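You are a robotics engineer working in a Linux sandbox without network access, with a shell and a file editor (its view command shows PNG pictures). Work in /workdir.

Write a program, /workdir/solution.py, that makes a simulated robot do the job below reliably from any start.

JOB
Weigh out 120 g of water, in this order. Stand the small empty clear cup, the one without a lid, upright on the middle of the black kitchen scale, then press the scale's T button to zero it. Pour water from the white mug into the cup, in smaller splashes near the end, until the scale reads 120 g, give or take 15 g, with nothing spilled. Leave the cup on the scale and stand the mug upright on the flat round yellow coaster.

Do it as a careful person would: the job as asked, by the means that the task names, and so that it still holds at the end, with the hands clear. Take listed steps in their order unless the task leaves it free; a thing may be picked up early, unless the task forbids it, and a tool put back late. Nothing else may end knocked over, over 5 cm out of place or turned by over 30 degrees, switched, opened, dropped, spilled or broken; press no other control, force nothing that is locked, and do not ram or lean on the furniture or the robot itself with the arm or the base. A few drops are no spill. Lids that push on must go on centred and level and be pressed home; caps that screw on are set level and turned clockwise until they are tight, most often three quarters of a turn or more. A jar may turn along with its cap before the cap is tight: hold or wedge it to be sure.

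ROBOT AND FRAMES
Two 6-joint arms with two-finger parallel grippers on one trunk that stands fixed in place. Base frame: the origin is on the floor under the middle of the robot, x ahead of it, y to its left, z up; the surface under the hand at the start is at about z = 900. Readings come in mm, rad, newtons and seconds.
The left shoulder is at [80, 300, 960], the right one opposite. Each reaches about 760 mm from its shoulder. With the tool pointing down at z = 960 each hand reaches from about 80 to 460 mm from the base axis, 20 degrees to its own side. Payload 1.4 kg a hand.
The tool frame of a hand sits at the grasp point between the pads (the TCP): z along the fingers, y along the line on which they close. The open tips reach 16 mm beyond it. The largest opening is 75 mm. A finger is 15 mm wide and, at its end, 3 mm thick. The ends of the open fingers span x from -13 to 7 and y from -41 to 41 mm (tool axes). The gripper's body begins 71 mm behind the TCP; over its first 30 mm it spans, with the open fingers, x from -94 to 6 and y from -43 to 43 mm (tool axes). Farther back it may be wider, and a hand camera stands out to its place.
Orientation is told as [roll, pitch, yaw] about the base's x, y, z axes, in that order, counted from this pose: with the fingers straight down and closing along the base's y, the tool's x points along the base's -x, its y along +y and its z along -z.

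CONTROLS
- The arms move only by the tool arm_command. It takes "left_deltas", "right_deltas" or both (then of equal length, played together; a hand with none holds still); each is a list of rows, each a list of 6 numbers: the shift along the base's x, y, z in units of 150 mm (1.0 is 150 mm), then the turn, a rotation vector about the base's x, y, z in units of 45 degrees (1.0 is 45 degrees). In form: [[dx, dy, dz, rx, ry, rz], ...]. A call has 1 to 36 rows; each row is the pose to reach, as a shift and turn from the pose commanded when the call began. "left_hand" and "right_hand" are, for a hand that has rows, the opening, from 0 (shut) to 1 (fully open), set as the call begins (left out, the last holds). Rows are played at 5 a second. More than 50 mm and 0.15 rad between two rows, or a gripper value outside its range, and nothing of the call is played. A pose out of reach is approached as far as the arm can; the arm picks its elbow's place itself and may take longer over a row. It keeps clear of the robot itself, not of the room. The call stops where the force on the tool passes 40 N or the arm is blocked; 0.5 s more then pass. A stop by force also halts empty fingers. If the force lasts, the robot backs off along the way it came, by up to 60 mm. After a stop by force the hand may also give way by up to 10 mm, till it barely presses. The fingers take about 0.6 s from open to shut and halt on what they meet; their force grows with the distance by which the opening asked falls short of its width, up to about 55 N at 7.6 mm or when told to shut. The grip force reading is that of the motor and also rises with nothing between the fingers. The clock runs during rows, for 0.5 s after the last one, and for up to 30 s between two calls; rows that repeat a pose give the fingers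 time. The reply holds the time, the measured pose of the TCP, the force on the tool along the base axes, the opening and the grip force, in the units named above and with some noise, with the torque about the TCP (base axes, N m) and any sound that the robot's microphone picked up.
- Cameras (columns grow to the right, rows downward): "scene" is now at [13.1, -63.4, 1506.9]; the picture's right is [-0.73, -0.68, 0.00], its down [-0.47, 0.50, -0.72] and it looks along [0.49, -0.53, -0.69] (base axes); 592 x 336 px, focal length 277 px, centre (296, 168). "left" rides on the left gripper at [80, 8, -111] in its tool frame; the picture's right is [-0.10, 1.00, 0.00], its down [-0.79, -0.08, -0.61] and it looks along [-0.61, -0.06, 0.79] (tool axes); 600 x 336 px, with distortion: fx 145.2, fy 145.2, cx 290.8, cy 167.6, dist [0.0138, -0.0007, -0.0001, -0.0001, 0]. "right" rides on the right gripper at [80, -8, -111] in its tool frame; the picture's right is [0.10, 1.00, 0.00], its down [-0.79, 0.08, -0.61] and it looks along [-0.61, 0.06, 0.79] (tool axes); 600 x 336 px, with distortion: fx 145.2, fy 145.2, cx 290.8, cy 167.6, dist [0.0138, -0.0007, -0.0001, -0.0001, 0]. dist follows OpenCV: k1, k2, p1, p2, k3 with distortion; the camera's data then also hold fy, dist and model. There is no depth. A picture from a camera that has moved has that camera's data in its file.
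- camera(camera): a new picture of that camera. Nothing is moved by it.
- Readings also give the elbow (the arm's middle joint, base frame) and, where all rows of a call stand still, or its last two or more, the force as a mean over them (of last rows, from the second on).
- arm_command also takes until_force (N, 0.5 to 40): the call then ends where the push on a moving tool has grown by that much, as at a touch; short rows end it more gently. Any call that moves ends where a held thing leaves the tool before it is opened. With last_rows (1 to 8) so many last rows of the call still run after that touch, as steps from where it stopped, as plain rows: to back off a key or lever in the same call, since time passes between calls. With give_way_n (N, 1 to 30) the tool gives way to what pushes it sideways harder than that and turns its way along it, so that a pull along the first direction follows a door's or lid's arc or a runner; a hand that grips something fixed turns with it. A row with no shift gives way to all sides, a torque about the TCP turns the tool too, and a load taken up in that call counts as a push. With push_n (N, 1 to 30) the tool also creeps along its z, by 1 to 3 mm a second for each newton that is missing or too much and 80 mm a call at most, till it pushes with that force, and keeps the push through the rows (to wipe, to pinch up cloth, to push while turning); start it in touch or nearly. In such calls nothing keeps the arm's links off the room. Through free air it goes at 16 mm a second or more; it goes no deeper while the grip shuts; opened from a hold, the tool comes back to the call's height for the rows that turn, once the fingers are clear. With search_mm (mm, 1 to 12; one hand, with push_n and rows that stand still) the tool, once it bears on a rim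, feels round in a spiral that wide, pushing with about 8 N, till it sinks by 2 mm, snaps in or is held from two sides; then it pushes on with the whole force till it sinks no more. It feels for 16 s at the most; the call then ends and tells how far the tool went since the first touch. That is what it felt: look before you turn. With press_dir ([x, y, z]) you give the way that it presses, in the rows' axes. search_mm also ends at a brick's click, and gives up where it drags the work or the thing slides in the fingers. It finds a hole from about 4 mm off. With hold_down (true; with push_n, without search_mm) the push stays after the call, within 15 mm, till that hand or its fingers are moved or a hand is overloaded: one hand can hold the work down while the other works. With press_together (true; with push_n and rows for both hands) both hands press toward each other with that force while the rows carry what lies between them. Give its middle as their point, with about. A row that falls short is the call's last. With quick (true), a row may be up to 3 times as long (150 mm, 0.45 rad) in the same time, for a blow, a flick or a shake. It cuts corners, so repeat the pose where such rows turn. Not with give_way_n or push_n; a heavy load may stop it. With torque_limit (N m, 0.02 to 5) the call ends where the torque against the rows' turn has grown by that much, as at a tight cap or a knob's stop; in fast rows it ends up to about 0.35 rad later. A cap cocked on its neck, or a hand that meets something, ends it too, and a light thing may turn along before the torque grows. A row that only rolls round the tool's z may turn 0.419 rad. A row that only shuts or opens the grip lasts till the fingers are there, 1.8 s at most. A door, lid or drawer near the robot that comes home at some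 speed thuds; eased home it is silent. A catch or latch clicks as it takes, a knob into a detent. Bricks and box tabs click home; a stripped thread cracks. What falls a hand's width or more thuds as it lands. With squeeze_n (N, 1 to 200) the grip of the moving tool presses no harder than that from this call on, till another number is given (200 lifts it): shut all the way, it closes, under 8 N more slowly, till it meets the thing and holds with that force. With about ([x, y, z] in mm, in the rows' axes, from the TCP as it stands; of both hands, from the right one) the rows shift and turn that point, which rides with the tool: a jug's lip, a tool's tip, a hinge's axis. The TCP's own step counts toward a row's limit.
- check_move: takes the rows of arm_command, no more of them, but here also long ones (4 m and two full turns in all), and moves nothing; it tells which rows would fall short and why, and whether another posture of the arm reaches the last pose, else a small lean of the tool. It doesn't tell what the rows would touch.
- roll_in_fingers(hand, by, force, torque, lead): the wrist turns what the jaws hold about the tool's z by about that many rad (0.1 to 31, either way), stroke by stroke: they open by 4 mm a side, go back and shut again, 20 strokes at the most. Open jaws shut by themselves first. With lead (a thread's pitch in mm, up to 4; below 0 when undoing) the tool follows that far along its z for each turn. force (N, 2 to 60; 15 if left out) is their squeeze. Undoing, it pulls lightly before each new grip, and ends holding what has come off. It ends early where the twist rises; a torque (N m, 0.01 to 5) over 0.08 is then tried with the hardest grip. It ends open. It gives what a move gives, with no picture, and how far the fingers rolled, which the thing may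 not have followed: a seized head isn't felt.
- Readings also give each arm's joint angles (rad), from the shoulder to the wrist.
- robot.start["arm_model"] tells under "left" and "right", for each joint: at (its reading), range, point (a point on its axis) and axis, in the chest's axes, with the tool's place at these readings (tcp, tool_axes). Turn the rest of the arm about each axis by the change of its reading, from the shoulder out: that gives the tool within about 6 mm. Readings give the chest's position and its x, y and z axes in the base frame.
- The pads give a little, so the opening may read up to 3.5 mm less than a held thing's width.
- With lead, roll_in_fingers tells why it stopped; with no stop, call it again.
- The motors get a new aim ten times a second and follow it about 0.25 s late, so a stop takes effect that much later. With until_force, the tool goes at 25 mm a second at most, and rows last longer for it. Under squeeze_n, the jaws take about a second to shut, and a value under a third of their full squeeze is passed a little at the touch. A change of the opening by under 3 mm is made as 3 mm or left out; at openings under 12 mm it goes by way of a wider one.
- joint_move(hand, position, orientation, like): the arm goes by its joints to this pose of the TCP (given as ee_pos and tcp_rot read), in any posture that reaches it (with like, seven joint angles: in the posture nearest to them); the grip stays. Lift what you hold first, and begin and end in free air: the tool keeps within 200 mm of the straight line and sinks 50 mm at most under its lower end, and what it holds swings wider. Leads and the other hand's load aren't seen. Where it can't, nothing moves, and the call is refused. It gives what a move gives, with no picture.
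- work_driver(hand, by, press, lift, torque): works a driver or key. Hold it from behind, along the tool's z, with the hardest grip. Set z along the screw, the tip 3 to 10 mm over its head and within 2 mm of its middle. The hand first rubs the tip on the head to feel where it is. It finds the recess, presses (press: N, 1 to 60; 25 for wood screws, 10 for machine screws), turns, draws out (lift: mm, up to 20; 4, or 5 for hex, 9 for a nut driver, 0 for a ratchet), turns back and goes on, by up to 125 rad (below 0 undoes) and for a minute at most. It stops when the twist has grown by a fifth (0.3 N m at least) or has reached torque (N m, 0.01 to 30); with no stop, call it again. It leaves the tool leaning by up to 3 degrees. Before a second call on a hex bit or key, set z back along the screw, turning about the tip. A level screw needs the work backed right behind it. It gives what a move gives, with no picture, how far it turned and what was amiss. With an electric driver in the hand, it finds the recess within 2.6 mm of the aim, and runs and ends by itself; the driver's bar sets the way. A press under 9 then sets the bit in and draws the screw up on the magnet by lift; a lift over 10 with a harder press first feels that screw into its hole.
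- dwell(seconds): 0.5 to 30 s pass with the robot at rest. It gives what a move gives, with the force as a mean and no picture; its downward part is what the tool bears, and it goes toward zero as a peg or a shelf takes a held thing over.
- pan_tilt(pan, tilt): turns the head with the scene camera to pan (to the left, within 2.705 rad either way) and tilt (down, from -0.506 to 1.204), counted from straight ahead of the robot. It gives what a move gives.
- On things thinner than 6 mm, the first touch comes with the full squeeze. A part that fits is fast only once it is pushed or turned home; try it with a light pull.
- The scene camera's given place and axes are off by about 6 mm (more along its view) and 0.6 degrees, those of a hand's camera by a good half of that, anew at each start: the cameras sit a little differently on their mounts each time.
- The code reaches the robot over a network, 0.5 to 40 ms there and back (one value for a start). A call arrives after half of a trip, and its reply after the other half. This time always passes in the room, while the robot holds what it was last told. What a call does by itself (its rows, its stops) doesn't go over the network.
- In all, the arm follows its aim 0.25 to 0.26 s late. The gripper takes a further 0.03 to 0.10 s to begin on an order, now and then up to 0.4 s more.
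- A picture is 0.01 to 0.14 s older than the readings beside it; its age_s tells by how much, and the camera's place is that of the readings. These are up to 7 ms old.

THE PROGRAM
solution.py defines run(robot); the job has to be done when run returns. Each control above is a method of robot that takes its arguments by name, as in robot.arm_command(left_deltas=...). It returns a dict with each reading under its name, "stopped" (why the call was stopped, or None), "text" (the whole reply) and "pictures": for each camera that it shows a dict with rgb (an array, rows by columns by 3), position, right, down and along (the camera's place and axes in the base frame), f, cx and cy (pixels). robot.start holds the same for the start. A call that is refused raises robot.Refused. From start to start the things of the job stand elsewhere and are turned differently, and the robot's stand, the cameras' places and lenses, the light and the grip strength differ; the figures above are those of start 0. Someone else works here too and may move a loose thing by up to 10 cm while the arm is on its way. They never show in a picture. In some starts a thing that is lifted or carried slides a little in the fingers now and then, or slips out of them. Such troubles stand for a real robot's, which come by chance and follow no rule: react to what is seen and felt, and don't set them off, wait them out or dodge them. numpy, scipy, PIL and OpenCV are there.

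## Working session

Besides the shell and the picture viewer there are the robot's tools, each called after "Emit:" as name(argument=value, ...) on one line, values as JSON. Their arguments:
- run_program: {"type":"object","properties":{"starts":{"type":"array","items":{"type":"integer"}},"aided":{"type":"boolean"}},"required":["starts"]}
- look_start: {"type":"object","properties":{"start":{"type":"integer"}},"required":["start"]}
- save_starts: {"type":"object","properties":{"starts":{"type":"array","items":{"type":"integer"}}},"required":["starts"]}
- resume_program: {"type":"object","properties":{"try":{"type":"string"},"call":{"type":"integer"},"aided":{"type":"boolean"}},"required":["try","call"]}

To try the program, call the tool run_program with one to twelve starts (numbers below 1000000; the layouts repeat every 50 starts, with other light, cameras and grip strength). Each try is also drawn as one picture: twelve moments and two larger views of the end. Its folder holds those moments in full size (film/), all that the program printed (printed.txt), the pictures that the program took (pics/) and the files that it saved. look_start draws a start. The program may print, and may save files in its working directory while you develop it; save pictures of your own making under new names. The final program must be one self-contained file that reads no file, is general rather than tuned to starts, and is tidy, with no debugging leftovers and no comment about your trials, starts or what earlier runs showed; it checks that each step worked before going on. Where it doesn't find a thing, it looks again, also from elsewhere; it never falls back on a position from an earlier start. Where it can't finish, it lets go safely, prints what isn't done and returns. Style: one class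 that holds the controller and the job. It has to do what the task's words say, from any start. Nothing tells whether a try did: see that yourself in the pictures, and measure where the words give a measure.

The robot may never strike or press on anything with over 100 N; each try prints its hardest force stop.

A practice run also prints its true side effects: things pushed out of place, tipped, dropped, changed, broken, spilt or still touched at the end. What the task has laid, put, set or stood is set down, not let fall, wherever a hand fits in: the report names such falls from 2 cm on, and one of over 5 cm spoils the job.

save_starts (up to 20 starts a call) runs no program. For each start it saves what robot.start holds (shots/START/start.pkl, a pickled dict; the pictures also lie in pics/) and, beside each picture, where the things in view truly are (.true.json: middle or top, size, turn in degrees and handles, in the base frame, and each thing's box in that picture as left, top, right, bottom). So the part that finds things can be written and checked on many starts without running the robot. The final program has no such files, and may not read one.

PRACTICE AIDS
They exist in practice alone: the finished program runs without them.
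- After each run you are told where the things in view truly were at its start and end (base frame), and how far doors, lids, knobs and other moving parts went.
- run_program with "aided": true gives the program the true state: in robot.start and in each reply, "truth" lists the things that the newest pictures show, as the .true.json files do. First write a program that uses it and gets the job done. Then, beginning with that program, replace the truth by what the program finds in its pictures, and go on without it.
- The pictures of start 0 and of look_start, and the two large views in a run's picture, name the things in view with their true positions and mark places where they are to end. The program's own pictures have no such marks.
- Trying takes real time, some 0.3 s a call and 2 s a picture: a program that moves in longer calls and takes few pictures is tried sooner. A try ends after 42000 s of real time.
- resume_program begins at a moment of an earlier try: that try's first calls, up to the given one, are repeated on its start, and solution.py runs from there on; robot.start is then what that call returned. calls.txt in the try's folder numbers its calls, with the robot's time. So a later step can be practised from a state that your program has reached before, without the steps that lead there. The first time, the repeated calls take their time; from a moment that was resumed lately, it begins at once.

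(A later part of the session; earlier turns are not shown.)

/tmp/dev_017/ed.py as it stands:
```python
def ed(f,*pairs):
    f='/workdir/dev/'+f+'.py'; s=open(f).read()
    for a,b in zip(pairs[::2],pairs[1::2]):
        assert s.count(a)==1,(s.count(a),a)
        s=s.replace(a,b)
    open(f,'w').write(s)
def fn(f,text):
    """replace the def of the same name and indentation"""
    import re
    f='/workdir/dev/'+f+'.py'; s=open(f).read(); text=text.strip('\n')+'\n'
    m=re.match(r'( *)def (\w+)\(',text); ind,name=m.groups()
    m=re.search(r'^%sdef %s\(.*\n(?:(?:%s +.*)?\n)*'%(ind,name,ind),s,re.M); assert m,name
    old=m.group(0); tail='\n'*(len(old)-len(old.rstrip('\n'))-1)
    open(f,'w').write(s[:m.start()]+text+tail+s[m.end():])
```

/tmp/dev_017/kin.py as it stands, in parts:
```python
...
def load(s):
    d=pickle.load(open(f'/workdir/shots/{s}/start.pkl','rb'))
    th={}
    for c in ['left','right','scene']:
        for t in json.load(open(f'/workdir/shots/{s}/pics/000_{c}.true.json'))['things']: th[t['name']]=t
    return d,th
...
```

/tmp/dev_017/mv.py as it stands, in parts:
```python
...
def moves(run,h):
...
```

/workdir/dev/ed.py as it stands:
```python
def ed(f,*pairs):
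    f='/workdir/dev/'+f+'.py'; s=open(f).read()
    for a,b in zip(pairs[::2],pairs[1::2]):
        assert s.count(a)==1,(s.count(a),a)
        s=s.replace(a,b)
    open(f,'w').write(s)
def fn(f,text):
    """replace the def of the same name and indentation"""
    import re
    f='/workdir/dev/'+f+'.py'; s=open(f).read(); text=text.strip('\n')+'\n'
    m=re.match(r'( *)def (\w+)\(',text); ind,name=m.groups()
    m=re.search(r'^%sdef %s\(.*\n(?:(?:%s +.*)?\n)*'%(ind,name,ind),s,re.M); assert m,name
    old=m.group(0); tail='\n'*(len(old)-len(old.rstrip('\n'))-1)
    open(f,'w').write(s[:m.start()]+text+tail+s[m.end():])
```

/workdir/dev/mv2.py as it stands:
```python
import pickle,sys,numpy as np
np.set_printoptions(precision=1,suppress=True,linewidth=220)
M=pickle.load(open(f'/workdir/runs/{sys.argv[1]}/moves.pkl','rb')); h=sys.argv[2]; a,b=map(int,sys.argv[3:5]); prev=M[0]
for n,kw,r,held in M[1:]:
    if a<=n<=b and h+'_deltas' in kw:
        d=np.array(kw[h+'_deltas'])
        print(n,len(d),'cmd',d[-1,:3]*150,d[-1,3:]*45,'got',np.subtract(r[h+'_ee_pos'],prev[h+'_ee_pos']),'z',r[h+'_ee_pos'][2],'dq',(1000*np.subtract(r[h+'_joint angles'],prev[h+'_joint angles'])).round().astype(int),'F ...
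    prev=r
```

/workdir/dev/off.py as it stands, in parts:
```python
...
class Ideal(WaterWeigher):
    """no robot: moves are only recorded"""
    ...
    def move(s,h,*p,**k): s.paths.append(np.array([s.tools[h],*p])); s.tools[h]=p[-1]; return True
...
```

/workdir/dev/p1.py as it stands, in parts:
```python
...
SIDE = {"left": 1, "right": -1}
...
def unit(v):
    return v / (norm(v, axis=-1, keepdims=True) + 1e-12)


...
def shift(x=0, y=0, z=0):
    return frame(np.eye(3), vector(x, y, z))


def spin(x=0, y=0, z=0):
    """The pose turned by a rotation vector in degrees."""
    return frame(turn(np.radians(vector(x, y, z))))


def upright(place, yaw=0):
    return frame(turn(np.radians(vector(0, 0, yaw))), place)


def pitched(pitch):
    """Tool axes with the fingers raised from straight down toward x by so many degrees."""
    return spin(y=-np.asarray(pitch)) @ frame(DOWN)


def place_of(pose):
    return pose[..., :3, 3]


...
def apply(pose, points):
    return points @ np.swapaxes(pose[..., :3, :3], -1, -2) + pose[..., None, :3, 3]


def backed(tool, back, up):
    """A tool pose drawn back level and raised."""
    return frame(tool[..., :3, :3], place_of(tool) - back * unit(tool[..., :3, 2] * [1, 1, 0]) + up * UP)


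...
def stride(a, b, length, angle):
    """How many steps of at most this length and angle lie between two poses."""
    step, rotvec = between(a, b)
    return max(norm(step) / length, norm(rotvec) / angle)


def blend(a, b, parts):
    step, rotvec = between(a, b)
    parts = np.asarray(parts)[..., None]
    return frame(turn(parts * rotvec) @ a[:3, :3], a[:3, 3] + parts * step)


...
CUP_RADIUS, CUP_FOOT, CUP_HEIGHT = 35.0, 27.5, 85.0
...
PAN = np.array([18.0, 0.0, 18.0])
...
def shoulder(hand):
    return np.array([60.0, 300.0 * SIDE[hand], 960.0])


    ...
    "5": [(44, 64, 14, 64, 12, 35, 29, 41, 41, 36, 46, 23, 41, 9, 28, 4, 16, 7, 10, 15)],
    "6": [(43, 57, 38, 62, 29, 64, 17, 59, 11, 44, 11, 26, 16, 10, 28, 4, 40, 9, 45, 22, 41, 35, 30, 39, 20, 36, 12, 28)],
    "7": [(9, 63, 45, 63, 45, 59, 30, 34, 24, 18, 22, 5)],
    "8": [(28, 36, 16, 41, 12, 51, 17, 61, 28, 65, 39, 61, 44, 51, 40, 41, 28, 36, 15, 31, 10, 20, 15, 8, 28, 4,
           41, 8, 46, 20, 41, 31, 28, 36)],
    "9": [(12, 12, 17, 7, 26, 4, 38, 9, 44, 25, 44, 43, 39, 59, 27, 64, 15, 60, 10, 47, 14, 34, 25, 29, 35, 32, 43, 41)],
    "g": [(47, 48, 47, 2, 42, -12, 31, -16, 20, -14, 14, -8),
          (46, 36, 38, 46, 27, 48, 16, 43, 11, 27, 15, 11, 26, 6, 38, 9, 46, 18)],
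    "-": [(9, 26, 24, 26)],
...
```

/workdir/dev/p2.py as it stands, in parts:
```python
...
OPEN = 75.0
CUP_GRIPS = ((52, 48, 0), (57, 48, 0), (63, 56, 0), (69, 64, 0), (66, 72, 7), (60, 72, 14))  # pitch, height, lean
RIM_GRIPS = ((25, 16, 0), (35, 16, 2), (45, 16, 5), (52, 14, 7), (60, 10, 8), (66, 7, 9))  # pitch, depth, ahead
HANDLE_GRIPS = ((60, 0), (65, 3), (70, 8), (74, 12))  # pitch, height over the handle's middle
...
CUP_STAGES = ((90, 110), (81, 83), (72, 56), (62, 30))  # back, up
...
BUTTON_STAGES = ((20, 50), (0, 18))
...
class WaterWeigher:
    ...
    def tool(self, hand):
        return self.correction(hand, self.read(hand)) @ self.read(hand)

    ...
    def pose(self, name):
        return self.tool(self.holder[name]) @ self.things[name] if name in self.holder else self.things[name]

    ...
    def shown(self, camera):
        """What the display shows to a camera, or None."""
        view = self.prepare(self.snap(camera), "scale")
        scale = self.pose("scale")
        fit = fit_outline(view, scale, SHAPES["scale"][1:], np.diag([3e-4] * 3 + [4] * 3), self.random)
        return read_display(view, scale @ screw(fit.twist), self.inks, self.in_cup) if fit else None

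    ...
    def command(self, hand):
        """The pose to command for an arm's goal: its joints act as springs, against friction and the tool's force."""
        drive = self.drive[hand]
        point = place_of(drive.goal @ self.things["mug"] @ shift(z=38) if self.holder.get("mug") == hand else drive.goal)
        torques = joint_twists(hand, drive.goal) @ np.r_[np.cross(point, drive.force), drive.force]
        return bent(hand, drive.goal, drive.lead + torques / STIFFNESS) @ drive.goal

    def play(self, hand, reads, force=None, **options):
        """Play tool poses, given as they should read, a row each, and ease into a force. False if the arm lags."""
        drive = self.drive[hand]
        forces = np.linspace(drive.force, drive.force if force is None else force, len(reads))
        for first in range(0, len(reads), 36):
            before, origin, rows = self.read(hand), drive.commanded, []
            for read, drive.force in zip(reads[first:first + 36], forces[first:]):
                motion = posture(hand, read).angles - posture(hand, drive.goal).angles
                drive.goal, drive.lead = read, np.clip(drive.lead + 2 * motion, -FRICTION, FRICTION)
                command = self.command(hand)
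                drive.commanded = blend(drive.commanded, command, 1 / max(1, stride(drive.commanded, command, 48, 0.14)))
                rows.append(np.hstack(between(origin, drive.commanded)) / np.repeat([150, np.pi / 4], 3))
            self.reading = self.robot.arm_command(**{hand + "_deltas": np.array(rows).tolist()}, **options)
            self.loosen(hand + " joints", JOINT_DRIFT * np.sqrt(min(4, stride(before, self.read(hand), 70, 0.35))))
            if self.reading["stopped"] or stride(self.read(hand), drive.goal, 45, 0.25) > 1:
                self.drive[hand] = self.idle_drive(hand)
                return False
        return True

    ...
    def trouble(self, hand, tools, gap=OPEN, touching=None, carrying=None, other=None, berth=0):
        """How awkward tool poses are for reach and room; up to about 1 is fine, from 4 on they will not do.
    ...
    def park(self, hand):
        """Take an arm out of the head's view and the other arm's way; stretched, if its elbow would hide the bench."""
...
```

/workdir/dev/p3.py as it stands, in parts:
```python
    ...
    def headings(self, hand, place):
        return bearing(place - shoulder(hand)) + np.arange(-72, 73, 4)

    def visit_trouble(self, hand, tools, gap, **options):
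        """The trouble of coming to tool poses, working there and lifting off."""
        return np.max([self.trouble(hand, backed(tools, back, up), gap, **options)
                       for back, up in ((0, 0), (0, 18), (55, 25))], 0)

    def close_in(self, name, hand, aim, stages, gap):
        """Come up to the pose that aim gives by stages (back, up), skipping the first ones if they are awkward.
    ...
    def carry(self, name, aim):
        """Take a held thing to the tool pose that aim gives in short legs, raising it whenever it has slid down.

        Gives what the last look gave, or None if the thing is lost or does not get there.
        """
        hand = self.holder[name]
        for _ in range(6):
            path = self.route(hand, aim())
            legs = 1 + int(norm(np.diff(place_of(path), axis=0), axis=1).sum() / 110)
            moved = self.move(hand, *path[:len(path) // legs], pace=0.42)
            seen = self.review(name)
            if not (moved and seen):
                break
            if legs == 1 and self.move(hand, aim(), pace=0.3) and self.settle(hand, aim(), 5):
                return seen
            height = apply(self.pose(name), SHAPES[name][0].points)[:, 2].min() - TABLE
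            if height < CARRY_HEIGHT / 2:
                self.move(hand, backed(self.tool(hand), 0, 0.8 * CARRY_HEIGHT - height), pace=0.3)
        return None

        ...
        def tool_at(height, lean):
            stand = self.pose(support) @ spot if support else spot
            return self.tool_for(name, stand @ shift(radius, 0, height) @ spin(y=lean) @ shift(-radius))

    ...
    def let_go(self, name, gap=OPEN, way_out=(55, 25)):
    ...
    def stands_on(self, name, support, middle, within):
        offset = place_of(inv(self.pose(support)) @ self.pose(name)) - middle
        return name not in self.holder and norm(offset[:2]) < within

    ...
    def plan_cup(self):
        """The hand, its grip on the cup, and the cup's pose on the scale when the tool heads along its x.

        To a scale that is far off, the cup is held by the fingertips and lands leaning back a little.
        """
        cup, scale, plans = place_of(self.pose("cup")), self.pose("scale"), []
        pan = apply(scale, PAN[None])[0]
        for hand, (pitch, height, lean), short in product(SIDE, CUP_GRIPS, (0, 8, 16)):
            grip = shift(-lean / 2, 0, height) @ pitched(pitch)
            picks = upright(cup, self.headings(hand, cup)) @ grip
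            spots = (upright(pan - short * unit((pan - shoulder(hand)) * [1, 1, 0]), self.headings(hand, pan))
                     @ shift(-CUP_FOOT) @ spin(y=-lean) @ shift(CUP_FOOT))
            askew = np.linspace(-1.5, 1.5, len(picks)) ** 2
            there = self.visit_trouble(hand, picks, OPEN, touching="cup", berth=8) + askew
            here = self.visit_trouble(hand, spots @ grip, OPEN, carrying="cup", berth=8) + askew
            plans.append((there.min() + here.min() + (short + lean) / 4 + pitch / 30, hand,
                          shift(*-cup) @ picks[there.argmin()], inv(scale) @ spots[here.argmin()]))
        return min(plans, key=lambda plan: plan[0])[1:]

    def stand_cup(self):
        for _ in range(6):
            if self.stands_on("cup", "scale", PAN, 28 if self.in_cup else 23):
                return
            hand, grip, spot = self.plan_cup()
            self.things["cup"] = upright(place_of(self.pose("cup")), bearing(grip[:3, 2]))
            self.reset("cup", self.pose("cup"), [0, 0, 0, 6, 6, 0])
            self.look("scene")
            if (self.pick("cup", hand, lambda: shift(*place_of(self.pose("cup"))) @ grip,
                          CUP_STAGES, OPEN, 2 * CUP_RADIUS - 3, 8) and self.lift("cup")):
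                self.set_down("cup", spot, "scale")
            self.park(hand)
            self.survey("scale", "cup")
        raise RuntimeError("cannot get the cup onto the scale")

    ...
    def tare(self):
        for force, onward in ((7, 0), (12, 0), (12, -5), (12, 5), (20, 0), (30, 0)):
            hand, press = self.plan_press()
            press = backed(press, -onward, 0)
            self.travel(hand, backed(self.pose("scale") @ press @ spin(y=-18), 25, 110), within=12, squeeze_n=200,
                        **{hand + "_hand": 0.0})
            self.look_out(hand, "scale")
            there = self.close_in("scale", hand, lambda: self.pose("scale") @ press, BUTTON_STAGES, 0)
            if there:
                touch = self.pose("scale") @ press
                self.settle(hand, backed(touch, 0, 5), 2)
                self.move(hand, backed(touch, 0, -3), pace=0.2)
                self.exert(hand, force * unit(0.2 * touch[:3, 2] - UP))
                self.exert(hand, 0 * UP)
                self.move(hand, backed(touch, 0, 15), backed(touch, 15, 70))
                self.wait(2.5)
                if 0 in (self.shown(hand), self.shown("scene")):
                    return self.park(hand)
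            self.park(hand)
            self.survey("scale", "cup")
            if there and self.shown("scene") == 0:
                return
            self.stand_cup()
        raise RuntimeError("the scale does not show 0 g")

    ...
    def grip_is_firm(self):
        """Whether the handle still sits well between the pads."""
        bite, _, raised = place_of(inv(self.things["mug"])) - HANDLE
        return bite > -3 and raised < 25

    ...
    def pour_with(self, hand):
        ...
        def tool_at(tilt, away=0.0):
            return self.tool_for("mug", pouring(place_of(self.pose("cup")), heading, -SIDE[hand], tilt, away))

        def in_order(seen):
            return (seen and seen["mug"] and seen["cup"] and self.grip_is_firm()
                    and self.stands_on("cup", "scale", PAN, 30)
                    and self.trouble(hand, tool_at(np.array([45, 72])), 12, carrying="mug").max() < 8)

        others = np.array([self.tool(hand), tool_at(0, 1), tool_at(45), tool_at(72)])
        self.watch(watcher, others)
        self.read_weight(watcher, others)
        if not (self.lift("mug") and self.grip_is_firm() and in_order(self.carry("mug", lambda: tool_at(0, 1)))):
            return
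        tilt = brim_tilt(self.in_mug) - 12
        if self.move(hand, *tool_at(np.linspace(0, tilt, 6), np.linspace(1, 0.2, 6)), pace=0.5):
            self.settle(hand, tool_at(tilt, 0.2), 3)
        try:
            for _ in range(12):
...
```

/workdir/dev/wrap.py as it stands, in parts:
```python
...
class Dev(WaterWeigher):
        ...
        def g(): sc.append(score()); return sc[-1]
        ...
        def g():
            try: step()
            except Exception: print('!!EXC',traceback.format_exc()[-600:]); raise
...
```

```bash
cd /workdir; ./py dev/mv2.py 024_start142 right 56 76; ./py dev/mv2.py 024_start163 right 90 108;  ./py dev/mv2.py 024_start163 right 132 166; ./py - <<'E'
import pickle
for d,h,nm,a,b in(('024_start142','right','rinsing cup',44,80),('024_start163','right','plastic mug',90,170)):
  M=pickle.load(open(f'/workdir/runs/{d}/moves.pkl','rb'))
  for n,kw,r,held in M[1:]:
    if a<=n<=b:
        t=[t for t in r.get('truth') or [] if t['name']==nm]
        print(n,r['time_s'],list(kw)[0][0],r[h+'_ee_pos'],r[h+'_finger_gap'],r[h+'_finger_force'],t and (t[0]['centre'],t[0]['tilt']))
E
sed -n 66,85p runs/024_start142/calls.txt | cut -c1-100
```

```text
56 6 cmd [  6.   21.8 -37.3] [-6.5 14.1  5.1] got [  7.   19.4 -32. ] z 1007.5 dq [  12  223    0 -420  459  -51  -31] F [-6.2, -3.3, -1.9] [0.05, -0.05, -0.01]
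57 3 cmd [  0.4   0.6 -13.5] [ 0.2  0.1 -0.1] got [  0.2   0.5 -12.3] z 995.2 dq [  0   6   0  36 -37  -5  -2] F [0.4, 0.4, 1.1] [-0.05, 0.03, -0.03]
60 5 cmd [ 23.6   1.9 -28. ] [ 0.9 -0.6 -0.8] got [ 22.    6.1 -30.8] z 964.4 dq [ -9 104   0 -49 -66  -7   7] F [-5.9, -2.1, -1.4] [-0.06, -0.01, -0.02]
63 3 cmd [-3.4 -3.5 -1.9] [-0.6  0.4  0.1] got [-2.3 -2.8 -8.2] z 956.2 dq [-1  2  0 20 -2 -4 -3] F [-3.7, -1.4, -1.6] [0.0, -0.1, -0.03]
64 3 cmd [ 2.2  0.6 14.2] [ 0.3 -1.3 -0.2] got [1.9 0.5 9.6] z 965.8 dq [  0  -3   0 -25  12   7   1] F [5.0, 3.5, 0.9] [-0.01, 0.04, -0.01]
65 3 cmd [-1.9 -0.4 -7.1] [-0.   0.6  0.3] got [-1.8 -1.5 -6.7] z 959.1 dq [ 0  0  0 19 -7  0  0] F [3.3, 1.3, 0.2] [-0.03, 0.0, -0.04]
66 3 cmd [2.1 2.4 6.9] [ 0.4 -0.8  0.2] got [1.5 1.3 3.3] z 962.4 dq [-2 -2  0 -3 -5 -9 -1] F [-1.4, 0.5, -1.4] [-0.02, 0.0, -0.06]
67 4 cmd [ -2.5   0.5 -20.1] [-0.5  0.9 -0.6] got [ -1.8   0.5 -12.6] z 949.8 dq [  5   3   0  42 -38  13   1] F [0.3, -0.2, 0.0] [-0.02, 0.05, 0.05]
68 4 cmd [ -0.1  -0.1 -12.9] [-0.2  0.4  0. ] got [ 3.8  1.  -1.9] z 947.9 dq [ -2   2   0  19 -46   0   0] F [2.6, 1.2, 2.1] [-0.05, 0.09, 0.04]
69 6 cmd [-25.9 -11.3 -58.6] [-3.9  9.4  0.1] got [-1.7 -0.1 -5.3] z 942.6 dq [2 4 0 5 4 3 4] F [-3.6, -1.6, 5.2] [-0.03, -0.09, 0.03]
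70 6 cmd [25.9 11.3 58.6] [ 3.9 -9.4 -0.1] got [ 2.9 -0.8  4.8] z 947.4 dq [ -2  -4   0   0 -14   0   0] F [-5.9, -1.7, -0.8] [0.01, -0.06, -0.07]
71 5 cmd [-16.   -2.2  86.1] [ 0.4 -0.8  0.2] got [-17.5  -4.6  66.3] z 1013.7 dq [   4  -68    0 -167  262    2    2] F [0.5, 0.6, -2.0] [0.02, -0.08, -0.01]
75 30 cmd [-436.9 -448.3   68.8] [  8.5  21.9 -71.8] got [-440.6 -443.2   78.5] z 1092.2 dq [-1450 -1077     0   738   714  -141  -109] F [-0.9, 2.3, -3.6] [0.0, 0.03, -0.07]
90 3 cmd [-1.5  3.5 -1.7] [0.3 0.1 0.3] got [-0.8  2.6 -2.9] z 993.1 dq [  7   5   0   7 -10  -2   0] F [0.3, 0.0, 1.6] [-0.03, 0.09, 0.0]
91 3 cmd [-0.  -3.2  2.2] [ 0.2 -0.2 -0.7] got [ 0.2 -1.2  0. ] z 993.1 dq [-2  0  0  0  1  5  3] F [1.2, 0.3, 0.4] [0.04, -0.01, 0.02]
92 9 cmd [ 55.8  -0.2 -15.8] [-0.1 -0.6  0.2] got [ 51.3  -1.1 -19.2] z 973.9 dq [ -84  215    0  -84 -152  -66  -47] F [-4.0, -0.5, -0.9] [-0.02, 0.06, -0.07]
93 7 cmd [0. 0. 0.] [-0.  0. -0.] got [ 0.7 -0.2  0.1] z 974.0 dq [-3  1  0 -2  0 -5 -5] F [-3.6, -1.8, -0.2] [0.09, -0.05, -0.02]
101 4 cmd [14.   3.8 30.7] [ 2.3 -6.2 -0.7] got [ 1.  -0.4  1.8] z 975.8 dq [ 0  0  0 -2 -1  0 -2] F [-1.7, -1.2, -2.1] [0.04, 0.22, -0.02]
102 7 cmd [-4.2 -4.1 43.7] [-0.2 -0.5 -0.7] got [-0.5 -0.7 38. ] z 1013.8 dq [   0  -50    0 -110  155    1   -1] F [1.2, 1.2, -4.9] [0.06, 0.18, 0.04]
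107 12 cmd [59.4 85.6  4.8] [-2.6 -0.2 22. ] got [33.9 31.9 33.7] z 1047.5 dq [  10   73    0 -103 -113  -85  -69] F [0.0, 1.1, 0.3] [0.0, 0.0, -0.04]
108 5 cmd [0. 0. 0.] [0. 0. 0.] got [0.8 1.2 2.2] z 1049.7 dq [ 2  0  0  0 -9  0  0] F [-0.8, -0.8, -1.6] [0.0, -0.08, 0.02]
132 9 cmd [ 54.3   6.6 -14.1] [ 0.2 -0.8 -0. ] got [ 52.4   7.3 -17.6] z 976.9 dq [ -59  255    0  -72 -197  -52  -34] F [-1.1, 1.0, 1.0] [-0.03, 0.1, -0.06]
133 3 cmd [-3.9 -1.5 -5.1] [ 0.2  0.6 -0.6] got [-1.2 -1.  -1.9] z 975.0 dq [2 0 0 5 0 5 5] F [0.8, 0.1, 1.2] [-0.01, 0.08, 0.06]
134 7 cmd [0. 0. 0.] [ 0.  0. -0.] got [-0.2 -0.5 -1.7] z 973.3 dq [-4  0  0  7 -5  0  2] F [1.0, 0.9, 1.5] [0.06, 0.12, -0.02]
142 4 cmd [14.7  4.4 31.4] [ 2.3 -6.4 -0.4] got [0.6 0.1 1.6] z 974.9 dq [ 2  0  0 -2 -2  4  3] F [0.5, 1.1, -3.0] [0.03, 0.14, -0.01]
143 7 cmd [-2.5 -2.7 45. ] [ 0.5 -0.7 -0.4] got [ 0.  -0.2 35.1] z 1010.0 dq [ -4 -54   0 -94 129  -7   0] F [0.1, 0.2, 0.9] [-0.03, 0.09, -0.02]
148 4 cmd [ 1.1 -2.3 23.6] [-0.7  2.2  0.4] got [-6.1 -3.4  7.2] z 1017.2 dq [  -8   14    0 -101  177  -12   -3] F [-2.7, 0.0, -5.0] [0.09, -0.02, -0.02]
153 3 cmd [1.7 0.4 1.3] [ 0.1  1.7 -0.7] got [ 2.3 -0.2  2. ] z 1019.2 dq [ -7  21   0 -40  42 -11   5] F [-3.5, -1.2, -4.3] [0.02, -0.06, -0.01]
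154 4 cmd [ 5.3  4.3 23.4] [ 1.2 -4.2 -0. ] got [-0.6  1.6  5.1] z 1024.3 dq [  7  -1   0 -18  19  11   5] F [-2.8, -2.5, -7.4] [0.05, 0.09, 0.06]
155 3 cmd [ 5.  -1.5  8.8] [ 0.4 -1.9 -0. ] got [ 3.5 -0.4  5.6] z 1029.9 dq [ -4  -2   0  -8 -11  -2   0] F [0.3, 0.3, -4.5] [0.0, 0.23, -0.04]
156 3 cmd [1.  1.  2.4] [ 0.2 -0.9  0.3] got [3.6 1.2 5.5] z 1035.4 dq [ -2  -4   0   1 -26  -3 -10] F [2.4, 1.7, -3.3] [-0.01, 0.17, -0.05]
157 3 cmd [ -2.3   1.3 -15.5] [ 0.2  0.7 -0.5] got [-1.4  0.6 -9.2] z 1026.2 dq [  7  -1   0  39 -38  10   7] F [1.2, -1.0, -1.3] [-0.02, 0.23, 0.06]
158 3 cmd [ 1.3 -1.5 -3.5] [ 0.3  0.4 -0. ] got [ 1.1 -0.5 -1.3] z 1024.9 dq [ -5   0   0  10 -19  -4   1] F [1.8, 0.8, -0.5] [-0.09, 0.15, 0.01]
159 5 cmd [  0.6   0.2 -12.5] [-0.1  0.4 -0. ] got [ 3.2  0.2 -2.3] z 1022.6 dq [ -3   0   0  26 -51  -3   0] F [-0.8, 0.4, 0.8] [-0.09, 0.19, 0.0]
160 3 cmd [ -5.7   0.9 -10.2] [-1.1  2.3  0.5] got [-0.3  1.3 -0.4] z 1022.2 dq [3 1 0 0 2 0 2] F [-0.2, -1.1, 0.5] [-0.01, 0.1, 0.01]
161 3 cmd [-2.2 -1.5 -6.1] [-0.8  1.2  0.1] got [-0.1 -0.1 -0.3] z 1021.9 dq [ 2  0  0  0  0  2 -2] F [-2.0, -1.4, 0.8] [0.07, -0.06, -0.03]
162 3 cmd [-2.1 -1.5 -5.8] [-0.5  1.2  0.1] got [ 0.1 -0.2 -0.3] z 1021.6 dq [-2  2  0  2  0  0 -1] F [-3.2, -0.8, 1.0] [0.1, -0.01, 0.03]
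163 4 cmd [ 9.6  5.  24.8] [ 0.3 -0.8 -0.1] got [2.  1.3 4.5] z 1026.1 dq [  2  35   0 -82  97   0   0] F [-2.2, -1.4, -4.4] [0.07, -0.05, 0.02]
164 3 cmd [0. 0. 0.] [0. 0. 0.] got [0. 0. 0.] z 1026.1 dq [0 0 0 0 0 0 0] F [-1.7, -0.8, -5.2] [0.1, -0.07, -0.01]
165 5 cmd [0. 0. 0.] [0. 0. 0.] got [1.4 0.3 2.9] z 1029.0 dq [ 0  0  0 -5 -3  0  0] F [-1.5, -2.1, -3.9] [0.0, 0.09, -0.02]
166 8 cmd [-49.8  -5.5  42.6] [ 0.2 -0.  -0.3] got [-42.4  -3.7  48.8] z 1077.8 dq [  54 -182    0  -54  204   52   26] F [1.0, -1.4, -2.5] [0.01, -0.02, 0.07]
44 56.2 l [235.3, -455.2, 1054.2] 75.0 0.0 ([732.0, -1.0, 980.0], 14)
45 57.3 l [235.3, -455.2, 1054.2] 75.0 0.0 ([733.0, -1.0, 972.0], 14)
46 58.5 l [235.2, -455.2, 1054.2] 75.0 0.2 ([733.0, -1.0, 972.0], 14)
47 60.0 l [235.2, -455.2, 1054.2] 75.0 0.1 ([749.0, -8.0, 961.0], 0)
48 62.1 l [235.2, -455.2, 1054.2] 75.0 0.1 ([749.0, -8.0, 961.0], 0)
49 63.5 l [235.2, -455.2, 1054.2] 75.0 0.0 ([749.0, -8.0, 961.0], 0)
50 69.9 l [235.2, -455.3, 1054.2] 75.0 0.1 ([749.0, -8.0, 961.0], 0)
52 75.4 r [612.0, -88.0, 1031.6] 0.0 29.1 ([749.0, -8.0, 961.0], 0)
53 76.5 r [612.7, -88.1, 1039.5] 0.0 29.7 ([749.0, -8.0, 961.0], 0)
56 78.7 r [619.7, -68.7, 1007.5] 0.0 28.3 ([749.0, -8.0, 961.0], 0)
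57 79.9 r [619.9, -68.2, 995.2] 0.0 28.5 ([749.0, -8.0, 961.0], 0)
60 81.8 r [641.9, -62.1, 964.4] 0.0 29.2 ([749.0, -8.0, 961.0], 0)
63 83.3 r [639.6, -64.9, 956.2] 0.0 29.6 ([749.0, -8.0, 961.0], 0)
64 84.4 r [641.5, -64.4, 965.8] 0.0 29.2 ([749.0, -8.0, 961.0], 0)
65 85.5 r [639.7, -65.9, 959.1] 0.0 29.2 ([749.0, -8.0, 961.0], 0)
66 86.7 r [641.2, -64.6, 962.4] 0.0 29.4 ([695.0, 26.0, 961.0], 0)
67 88.0 r [639.4, -64.1, 949.8] 0.0 29.0 ([695.0, 26.0, 961.0], 0)
68 89.4 r [643.2, -63.1, 947.9] 0.0 29.1 ([695.0, 26.0, 961.0], 0)
69 91.1 r [641.5, -63.2, 942.6] 0.0 29.6 ([695.0, 26.0, 961.0], 0)
70 92.8 r [644.4, -64.0, 947.4] 0.0 29.0 ([695.0, 26.0, 961.0], 0)
71 94.4 r [626.9, -68.6, 1013.7] 0.0 28.7 ([695.0, 26.0, 961.0], 0)
75 105.4 r [186.3, -511.8, 1092.2] 0.0 28.8 ([695.0, 26.0, 961.0], 0)
79 111.1 r [538.7, -184.2, 1108.3] 50.4 0.1 ([695.0, 26.0, 961.0], 0)
80 112.4 r [540.5, -185.5, 1097.9] 50.4 0.1 ([695.0, 26.0, 961.0], 0)
90 108.8 r [402.6, -184.1, 993.1] 49.9 0.0 ([496.0, -194.0, 955.0], 0)
91 109.9 r [402.8, -185.3, 993.1] 49.9 0.1 ([496.0, -194.0, 955.0], 0)
92 112.2 r [454.1, -186.4, 973.9] 49.9 0.1 ([496.0, -194.0, 955.0], 0)
93 114.5 r [454.8, -186.6, 974.0] 9.2 54.7 ([497.0, -192.0, 955.0], 1)
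95 119.2 l [454.9, -186.5, 974.0] 9.2 54.7 ([497.0, -192.0, 955.0], 1)
96 120.5 l [454.9, -186.5, 974.0] 9.2 55.0 ([497.0, -192.0, 955.0], 1)
101 124.9 r [455.9, -186.9, 975.8] 9.2 55.1 ([497.0, -192.0, 956.0], 1)
102 126.8 r [455.4, -187.6, 1013.8] 9.2 55.1 ([497.0, -192.0, 993.0], 1)
107 129.3 r [489.3, -155.7, 1047.5] 0.0 39.7 ([496.0, -182.0, 973.0], 30)
108 131.3 r [490.1, -154.5, 1049.7] 75.0 0.0 ([493.0, -211.0, 973.0], 32)
109 133.4 r [435.1, -159.2, 1071.8] 75.0 0.0 ([461.0, -194.0, 955.0], 0)
110 134.7 r [408.8, -161.2, 1105.2] 75.0 0.1 ([461.0, -194.0, 955.0], 0)
111 139.1 l [408.8, -161.1, 1105.6] 75.0 0.1 ([461.0, -194.0, 955.0], 0)
112 143.5 r [179.4, -494.9, 1084.5] 75.0 0.1 ([461.0, -194.0, 955.0], 0)
119 150.8 r [332.5, -202.3, 1087.5] 49.9 0.1 ([461.0, -194.0, 955.0], 0)
120 151.9 r [331.6, -203.7, 1076.2] 49.9 0.1 ([461.0, -194.0, 955.0], 0)
123 153.6 r [349.6, -200.9, 1046.3] 49.9 0.1 ([461.0, -194.0, 955.0], 0)
126 155.2 r [360.3, -199.9, 1020.4] 49.9 0.1 ([461.0, -194.0, 955.0], 0)
129 156.8 r [368.6, -200.6, 994.5] 49.9 0.0 ([461.0, -194.0, 955.0], 0)
132 159.4 r [421.0, -193.3, 976.9] 49.9 0.1 ([461.0, -194.0, 955.0], 0)
133 160.5 r [419.8, -194.3, 975.0] 49.9 0.0 ([461.0, -194.0, 955.0], 0)
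134 162.8 r [419.6, -194.8, 973.3] 9.0 54.7 ([461.0, -193.0, 955.0], 0)
136 167.3 l [419.6, -194.8, 973.3] 9.0 55.1 ([461.0, -193.0, 955.0], 0)
137 168.6 l [419.6, -194.8, 973.3] 9.0 55.3 ([461.0, -193.0, 955.0], 0)
142 172.4 r [420.2, -194.7, 974.9] 9.0 55.0 ([461.0, -193.0, 955.0], 0)
143 174.1 r [420.2, -194.9, 1010.0] 11.8 0.1 ([463.0, -192.0, 955.0], 0)
148 176.0 r [414.1, -198.3, 1017.2] 10.0 54.9 ([452.0, -197.0, 959.0], 5)
153 177.7 r [416.4, -198.5, 1019.2] 10.0 55.3 ([452.0, -197.0, 960.0], 6)
154 179.0 r [415.8, -196.9, 1024.3] 10.0 54.9 ([450.0, -198.0, 963.0], 9)
155 180.1 r [419.3, -197.3, 1029.9] 10.0 54.8 ([452.0, -196.0, 967.0], 11)
156 181.2 r [422.9, -196.1, 1035.4] 10.0 55.4 ([457.0, -194.0, 973.0], 10)
157 182.4 r [421.5, -195.5, 1026.2] 10.0 55.3 ([456.0, -196.0, 964.0], 10)
158 183.5 r [422.6, -196.0, 1024.9] 10.0 54.9 ([457.0, -194.0, 963.0], 10)
159 185.1 r [425.8, -195.8, 1022.6] 10.0 55.1 ([462.0, -193.0, 962.0], 9)
160 186.2 r [425.5, -194.5, 1022.2] 10.0 54.9 ([462.0, -193.0, 962.0], 9)
161 187.3 r [425.4, -194.6, 1021.9] 10.0 54.8 ([462.0, -193.0, 962.0], 9)
162 188.5 r [425.5, -194.8, 1021.6] 10.0 54.8 ([462.0, -193.0, 962.0], 9)
163 189.8 r [427.5, -193.5, 1026.1] 10.0 54.6 ([461.0, -194.0, 964.0], 12)
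164 190.9 r [427.5, -193.5, 1026.1] 10.0 55.2 ([461.0, -194.0, 964.0], 12)
165 192.7 r [428.9, -193.2, 1029.0] 50.1 0.1 ([463.0, -194.0, 955.0], 0)
166 194.8 r [386.5, -196.9, 1077.8] 50.1 0.1 ([463.0, -194.0, 955.0], 0)
167 196.3 r [371.7, -196.6, 1138.4] 50.1 0.0 ([463.0, -194.0, 955.0], 0)
168 200.5 l [371.7, -196.6, 1138.8] 50.1 0.0 ([463.0, -194.0, 955.0], 0)
169 204.7 r [188.8, -492.7, 1111.5] 50.1 0.2 ([463.0, -194.0, 955.0], 0)
170 206.4 r [177.4, -493.5, 1082.3] 50.1 0.0 ([463.0, -194.0, 955.0], 0)
66 86.7 s arm_command
67 88.0 s arm_command
68 89.4 s arm_command
69 91.1 s arm_command
70 92.8 s arm_command
71 94.4 s arm_command
72 97.4 s dwell
73 97.4 s camera
74 98.1 s camera
75 105.4 s arm_command
76 105.4 s camera
77 106.0 s camera
78 106.0 s camera
79 111.1 s arm_command
80 112.4 s arm_command
81 112.5 s camera
82 112.5 s camera
83 114.1 s arm_command
84 114.2 s camera
85 114.2 s camera
```

```bash
cd /workdir; cat dev/off.py; cat dev/reach.py | head -40
```

```text
# offline helper: a WaterWeigher on a saved picture
import pickle,glob,numpy as np,cv2
from viz import loadpic,grid
from solution import *
class Fake:
    def __init__(s,start): s.start=pickle.load(open(f'/workdir/shots/{start%50}/start.pkl','rb'))
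def weigher(start,pic):
    w=WaterWeigher(Fake(start)); w.reading=dict(w.reading)
    for h in SIDE: w.reading[h+'_ee_pos']=[178,504*SIDE[h],1070]; w.reading[h+'_tcp_rot']=[0,-0.52,1.05*SIDE[h]]
    w.facing=0 if start%50 else -45
    v=make_view(loadpic(pic)); v.camera='scene'; return w,v
import json
from dv import true_pose,TN
def truth_of(start):
    T={}
    for f in glob.glob(f'/workdir/shots/{start%50}/pics/*.true.json'):
        d=json.load(open(f))
        for t in (d if isinstance(d,list) else d.get('things',d.get('truth'))): T[t['name']]=t
    return T
class Ideal(WaterWeigher):
    """no robot: moves are only recorded"""
    def __init__(s,start):
        s.tools={}; s.gaps={'left':75,'right':75}; f=Fake(start); s.reading=f.start
        for h in SIDE: s.tools[h]=WaterWeigher.read(s,h)
        super().__init__(f); T=truth_of(start); s.paths=[]
        for n in SHAPES: s.things[n]=true_pose(T,n)
        s.facing=bearing(s.things['scale'][:3,0])
        for h in SIDE: s.park(h)
    def read(s,h): return s.tools[h]
    def gap(s,h): return s.gaps[h]
    def move(s,h,*p,**k): s.paths.append(np.array([s.tools[h],*p])); s.tools[h]=p[-1]; return True
    def settle(s,h,p,*a): s.tools[h]=p; return True
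    def room(s,h,P,n,gap): c,r=arm_balls(h,P,gap); return (distance_to(n,s.things[n],c)-r).min(-1)
from off import *
import sys
for L in map(int,sys.argv[1:]):
    w=Ideal(L); h,g,spot=w.plan_cup(); P=shift(*place_of(w.pose('cup')))@g
    loc=inv(upright(place_of(w.pose('cup')),bearing(g[:3,2])))@P; S=w.pose('scale')@spot
    e=lambda h,P:'%.2f'%posture(h,P).angles[...,2].min()
    print(L,h,place_of(loc),place_of(spot),'elbow pick',e(h,P),'place',e(h,S@loc),e(h,shift(z=22)@S@loc),end=' ')
    w.things['cup']=upright([*S[:2,3],918]); h,p=w.plan_press(); print('T',e(h,w.pose('scale')@p),end=' ')
    h,g=w.plan_handle(); hd=w.plan_pour(h,g); c=w.plan_coaster(h,g)[1]
    print(place_of(g),'pour %.1f'%hd[0],e(h,pouring(place_of(w.pose('cup')),hd[1],-SIDE[h],np.array([0,45,72]),np.array([1,0,0]))@g),'coaster',e(h,w.pose('coaster')@c@g),norm(c[:2,3]).round())
```

```bash
cd /workdir; ./build final; ./py - <<'E'
from off import *
np.set_printoptions(precision=1,suppress=True,linewidth=200)
w=Ideal(42); w.things['cup']=upright((695,26,918))
cup, scale = place_of(w.pose("cup")), w.pose("scale")
pan = apply(scale, PAN[None])[0]
for hand, (pitch, height, lean), short in product(SIDE, CUP_GRIPS, (0, 16)):
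    grip = shift(-lean / 2, 0, height) @ pitched(pitch)
    picks = upright(cup, w.headings(hand, cup)) @ grip
    spots = (upright(pan - short * unit((pan - shoulder(hand)) * [1, 1, 0]), w.headings(hand, pan))@ shift(-CUP_FOOT) @ spin(y=-lean) @ shift(CUP_FOOT))
    askew = np.linspace(-1.5, 1.5, len(picks)) ** 2
    there = w.visit_trouble(hand, picks, OPEN, touching="cup", berth=8) + askew
    here = w.visit_trouble(hand, spots @ grip, OPEN, carrying="cup", berth=8) + askew
    P=picks[there.argmin()]
    print(hand,pitch,height,lean,short,'%.1f %.1f'%(there.min(),here.min()),np.array([w.trouble(hand,backed(P,*s),OPEN,touching='cup') for s in CUP_STAGES+((0,0),)]))
E
./py dev/mv2.py 024_start142 right 131 138
```

```text
1491 solution.py
left 52 48 0 0 41.5 92.3 [14.4  8.8  4.3  2.  36.6]
left 52 48 0 16 41.5 78.7 [14.4  8.8  4.3  2.  36.6]
left 57 48 0 0 25.9 74.9 [ 1.4  0.9  0.6  0.5 21.4]
left 57 48 0 16 25.9 61.8 [ 1.4  0.9  0.6  0.5 21.4]
left 63 56 0 0 11.1 58.2 [0.3 0.1 0.  0.  6.7]
left 63 56 0 16 11.1 45.6 [0.3 0.1 0.  0.  6.7]
left 69 64 0 0 1.3 43.4 [0.  0.  0.  0.  0.9]
left 69 64 0 16 1.3 31.2 [0.  0.  0.  0.  0.9]
left 66 72 7 0 5.1 26.6 [0.2 0.  0.  0.  1.5]
left 66 72 7 16 5.1 15.0 [0.2 0.  0.  0.  1.5]
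left 60 72 14 0 19.1 15.3 [ 1.1  0.6  0.3  0.2 14. ]
left 60 72 14 16 19.1 4.1 [ 1.1  0.6  0.3  0.2 14. ]
right 52 48 0 0 58.6 85.5 [28.3 22.9 18.7 16.7 53.7]
right 52 48 0 16 58.6 72.1 [28.3 22.9 18.7 16.7 53.7]
right 57 48 0 0 42.4 68.3 [12.4  7.4  3.7  2.  37.8]
right 57 48 0 16 42.4 55.4 [12.4  7.4  3.7  2.  37.8]
right 63 56 0 0 26.9 51.8 [ 1.2  0.8  0.6  0.5 22.4]
right 63 56 0 16 26.9 39.4 [ 1.2  0.8  0.6  0.5 22.4]
right 69 64 0 0 13.2 37.3 [0.3 0.1 0.  0.  9.1]
right 69 64 0 16 13.2 25.3 [0.3 0.1 0.  0.  9.1]
right 66 72 7 0 20.5 20.7 [ 0.9  0.5  0.3  0.2 15.8]
right 66 72 7 16 20.5 9.4 [ 0.9  0.5  0.3  0.2 15.8]
right 60 72 14 0 35.0 9.6 [ 9.1  3.4  1.3  1.1 29.8]
right 60 72 14 16 35.0 1.3 [ 9.1  3.4  1.3  1.1 29.8]
132 29 cmd [428.6 499.5  35.1] [-10.2 -37.2  83.7] got [427.5 498.   44.9] z 1132.6 dq [1518 1010    0 -894 -740    7   14] F [-3.8, -2.1, -1.6] [-0.03, -0.04, 0.01]
133 4 cmd [ 1.3 -3.8 -6.4] [-0.1 -1.1  0.3] got [  4.5   0.  -24.1] z 1108.5 dq [ -3  -1   0  87 -71  -7  -8] F [6.9, 3.3, 1.8] [-0.04, 0.06, -0.08]
134 3 cmd [-2.9  0.7  7.5] [ 0.5 -0.6 -0.3] got [-2.6  1.2  6.7] z 1115.2 dq [  3 -11   0  -1   2   6   0] F [5.4, 2.5, 1.2] [0.01, 0.04, 0.0]
137 4 cmd [1.1 7.2 7.2] [-0.7  1.2  1.3] got [-3.6  3.  25.3] z 1140.5 dq [   5   21    0 -124   89  -11   -4] F [-7.7, -4.9, -4.5] [0.04, -0.06, -0.04]
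138 29 cmd [-426.1 -504.9  -38.9] [ 10.8  36.9 -84.6] got [-422.9 -504.8  -45.2] z 1095.3 dq [-1532 -1010     0   902   724   -16    -9] F [0.9, -0.7, -0.2] [-0.03, 0.01, 0.0]
```

```bash
cd /workdir; ./py - <<'E'
from ed import *
ed('p1','''    "6": [(43, 57, 38, 62, 29, 64, 17, 59, 11, 44, 11, 26, 16, 10, 28, 4, 40, 9, 45, 22, 41, 35, 30, 39, 20, 36, 12, 28)],
''','''    "6": [(43, 57, 38, 62, 29, 64, 17, 59, 11, 44, 11, 26, 16, 10, 28, 4, 40, 9, 45, 22, 41, 35, 30, 39, 20, 36,
           12, 28)],
''','''    "9": [(12, 12, 17, 7, 26, 4, 38, 9, 44, 25, 44, 43, 39, 59, 27, 64, 15, 60, 10, 47, 14, 34, 25, 29, 35, 32, 43, 41)],
''','''    "9": [(12, 12, 17, 7, 26, 4, 38, 9, 44, 25, 44, 43, 39, 59, 27, 64, 15, 60, 10, 47, 14, 34, 25, 29, 35, 32,
           43, 41)],
''')
ed('p2','''CUP_GRIPS = ((52, 48, 0), (57, 48, 0), (63, 56, 0), (69, 64, 0), (66, 72, 7), (60, 72, 14))  # pitch, height, lean
''','''CUP_GRIPS = ((52, 48, 0, 0), (57, 48, 0, 0), (63, 56, 0, 0), (69, 64, 0, 0),  # pitch, height, back, lean
             (74, 72, 7, 0), (66, 72, 4, 7), (60, 72, 7, 14))
''','''        point = place_of(drive.goal @ self.things["mug"] @ shift(z=38) if self.holder.get("mug") == hand else drive.goal)
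''','''        load = self.things["mug"] @ shift(z=38) if self.holder.get("mug") == hand else np.eye(4)
        point = place_of(drive.goal @ load)
''','''                command = self.command(hand)
                drive.commanded = blend(drive.commanded, command, 1 / max(1, stride(drive.commanded, command, 48, 0.14)))
''','''                last, wanted = drive.commanded, self.command(hand)
                drive.commanded = blend(last, wanted, 1 / max(1, stride(last, wanted, 48, 0.14)))
''')
ed('p3','''        for hand, (pitch, height, lean), short in product(SIDE, CUP_GRIPS, (0, 8, 16)):
            grip = shift(-lean / 2, 0, height) @ pitched(pitch)
''','''        for hand, (pitch, height, back, lean), short in product(SIDE, CUP_GRIPS, (0, 8, 16)):
            grip = shift(-back, 0, height) @ pitched(pitch)
''','''(short + lean) / 4 + pitch / 30''','''(short + back + lean / 2) / 4 + pitch / 30''',
'''self.move(hand, *path[:len(path) // legs], pace=0.42)''','''self.move(hand, *path[:len(path) // legs], pace=0.25)''',
'''    def stand_cup(self):
        for _ in range(6):
            if self.stands_on("cup", "scale", PAN, 28 if self.in_cup else 23):
''','''    def cup_is_placed(self, within=28):
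        return self.stands_on("cup", "scale", PAN, within)

    def stand_cup(self):
        for _ in range(6):
            if self.cup_is_placed(27 if self.in_cup else 23):
''','''            there = self.close_in("scale", hand, lambda: self.pose("scale") @ press, BUTTON_STAGES, 0)
            if there:
''','''            there, grams = self.close_in("scale", hand, lambda: self.pose("scale") @ press, BUTTON_STAGES, 0), None
            if there:
''','''                if 0 in (self.shown(hand), self.shown("scene")):
                    return self.park(hand)
''','''                grams = self.shown(hand)
''','''            if there and self.shown("scene") == 0:
''','''            if there and self.cup_is_placed() and (grams == 0 or self.shown("scene") == 0):
''','''            return (seen and seen["mug"] and seen["cup"] and self.grip_is_firm()
                    and self.stands_on("cup", "scale", PAN, 30)
''','''            return (seen and seen["mug"] and seen["cup"] and self.grip_is_firm() and self.cup_is_placed()
''','''        others = np.array([self.tool(hand), tool_at(0, 1), tool_at(45), tool_at(72)])
''','''        if not self.cup_is_placed():
            return self.let_go("mug", 50)
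        others = np.array([self.tool(hand), tool_at(0, 1), tool_at(45), tool_at(72)])
''')
E
./build final; awk 'length>120{print FILENAME":"FNR": "length}' dev/p?.py; ./py dev/reach.py 0 42 40 43 29 17 26 1 16; ./py - <<'E'
from off import *
w=Ideal(42); w.things['cup']=upright((699,14,918)); h,g,s=w.plan_cup(); print(h,place_of(g),np.degrees(np.arccos(-g[2,2])),place_of(s))
E
grep -h 'shown scene\|shown' runs/024*/printed.txt | awk '$1<90{print $4,$5}' | sort | uniq -c
```

```text
1498 solution.py
0 right [ 0.  0. 48.] [18.  0. 18.] elbow pick 1.33 place 1.84 1.78 T 1.73 [-63.5   0.   63. ] pour 0.0 2.05 coaster 2.18 0.0
42 left [-7. -0. 72.] [ 2.7  6.9 24.7] elbow pick 1.34 place 0.57 0.47 T 0.87 [-63.5   0.   71. ] pour 0.3 0.55 coaster 0.64 0.0
40 left [ 0.  0. 56.] [18.  0. 18.] elbow pick 1.63 place 1.06 0.99 T 1.06 [-63.5   0.   66. ] pour 0.0 0.69 coaster 0.87 0.0
43 left [-0.  0. 56.] [18.  0. 18.] elbow pick 1.93 place 0.76 0.68 T 1.01 [-63.5   0.   63. ] pour 0.0 1.04 coaster 0.97 0.0
29 left [ 0.  0. 56.] [18.  0. 18.] elbow pick 1.96 place 1.06 0.99 T 1.06 [-63.5   0.   66. ] pour 0.0 0.69 coaster 0.96 0.0
17 left [ 0.  0. 56.] [18.  0. 18.] elbow pick 2.00 place 0.92 0.84 T 0.99 [-63.5   0.   63. ] pour 0.0 1.41 coaster 1.34 0.0
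26 left [ 0.  0. 56.] [18.  0. 18.] elbow pick 2.01 place 0.92 0.84 T 1.05 [-63.5   0.   63. ] pour 0.0 1.41 coaster 1.33 0.0
1 left [ 0.  0. 48.] [18.  0. 18.] elbow pick 1.45 place 1.39 1.32 T 0.95 [-63.5   0.   63. ] pour 0.0 1.23 coaster 1.56 0.0
16 left [ 0.  0. 48.] [18.  0. 18.] elbow pick 1.95 place 1.11 1.04 T 1.06 [-63.5   0.   63. ] pour 0.0 1.51 coaster 1.59 0.0
right [-6.3 -3.1 72. ] 74.0 [ 3.3 -6.2 18. ]
      9 left 0
      3 right 0
      8 scene 0
      1 scene 6
      3 scene None
```

```bash
cd /workdir; ./build final; cp solution.py bak/solution_run025.py; grep -c 'DEV\|truth\|pickle' solution.py
```

```text
1498 solution.py
0
```

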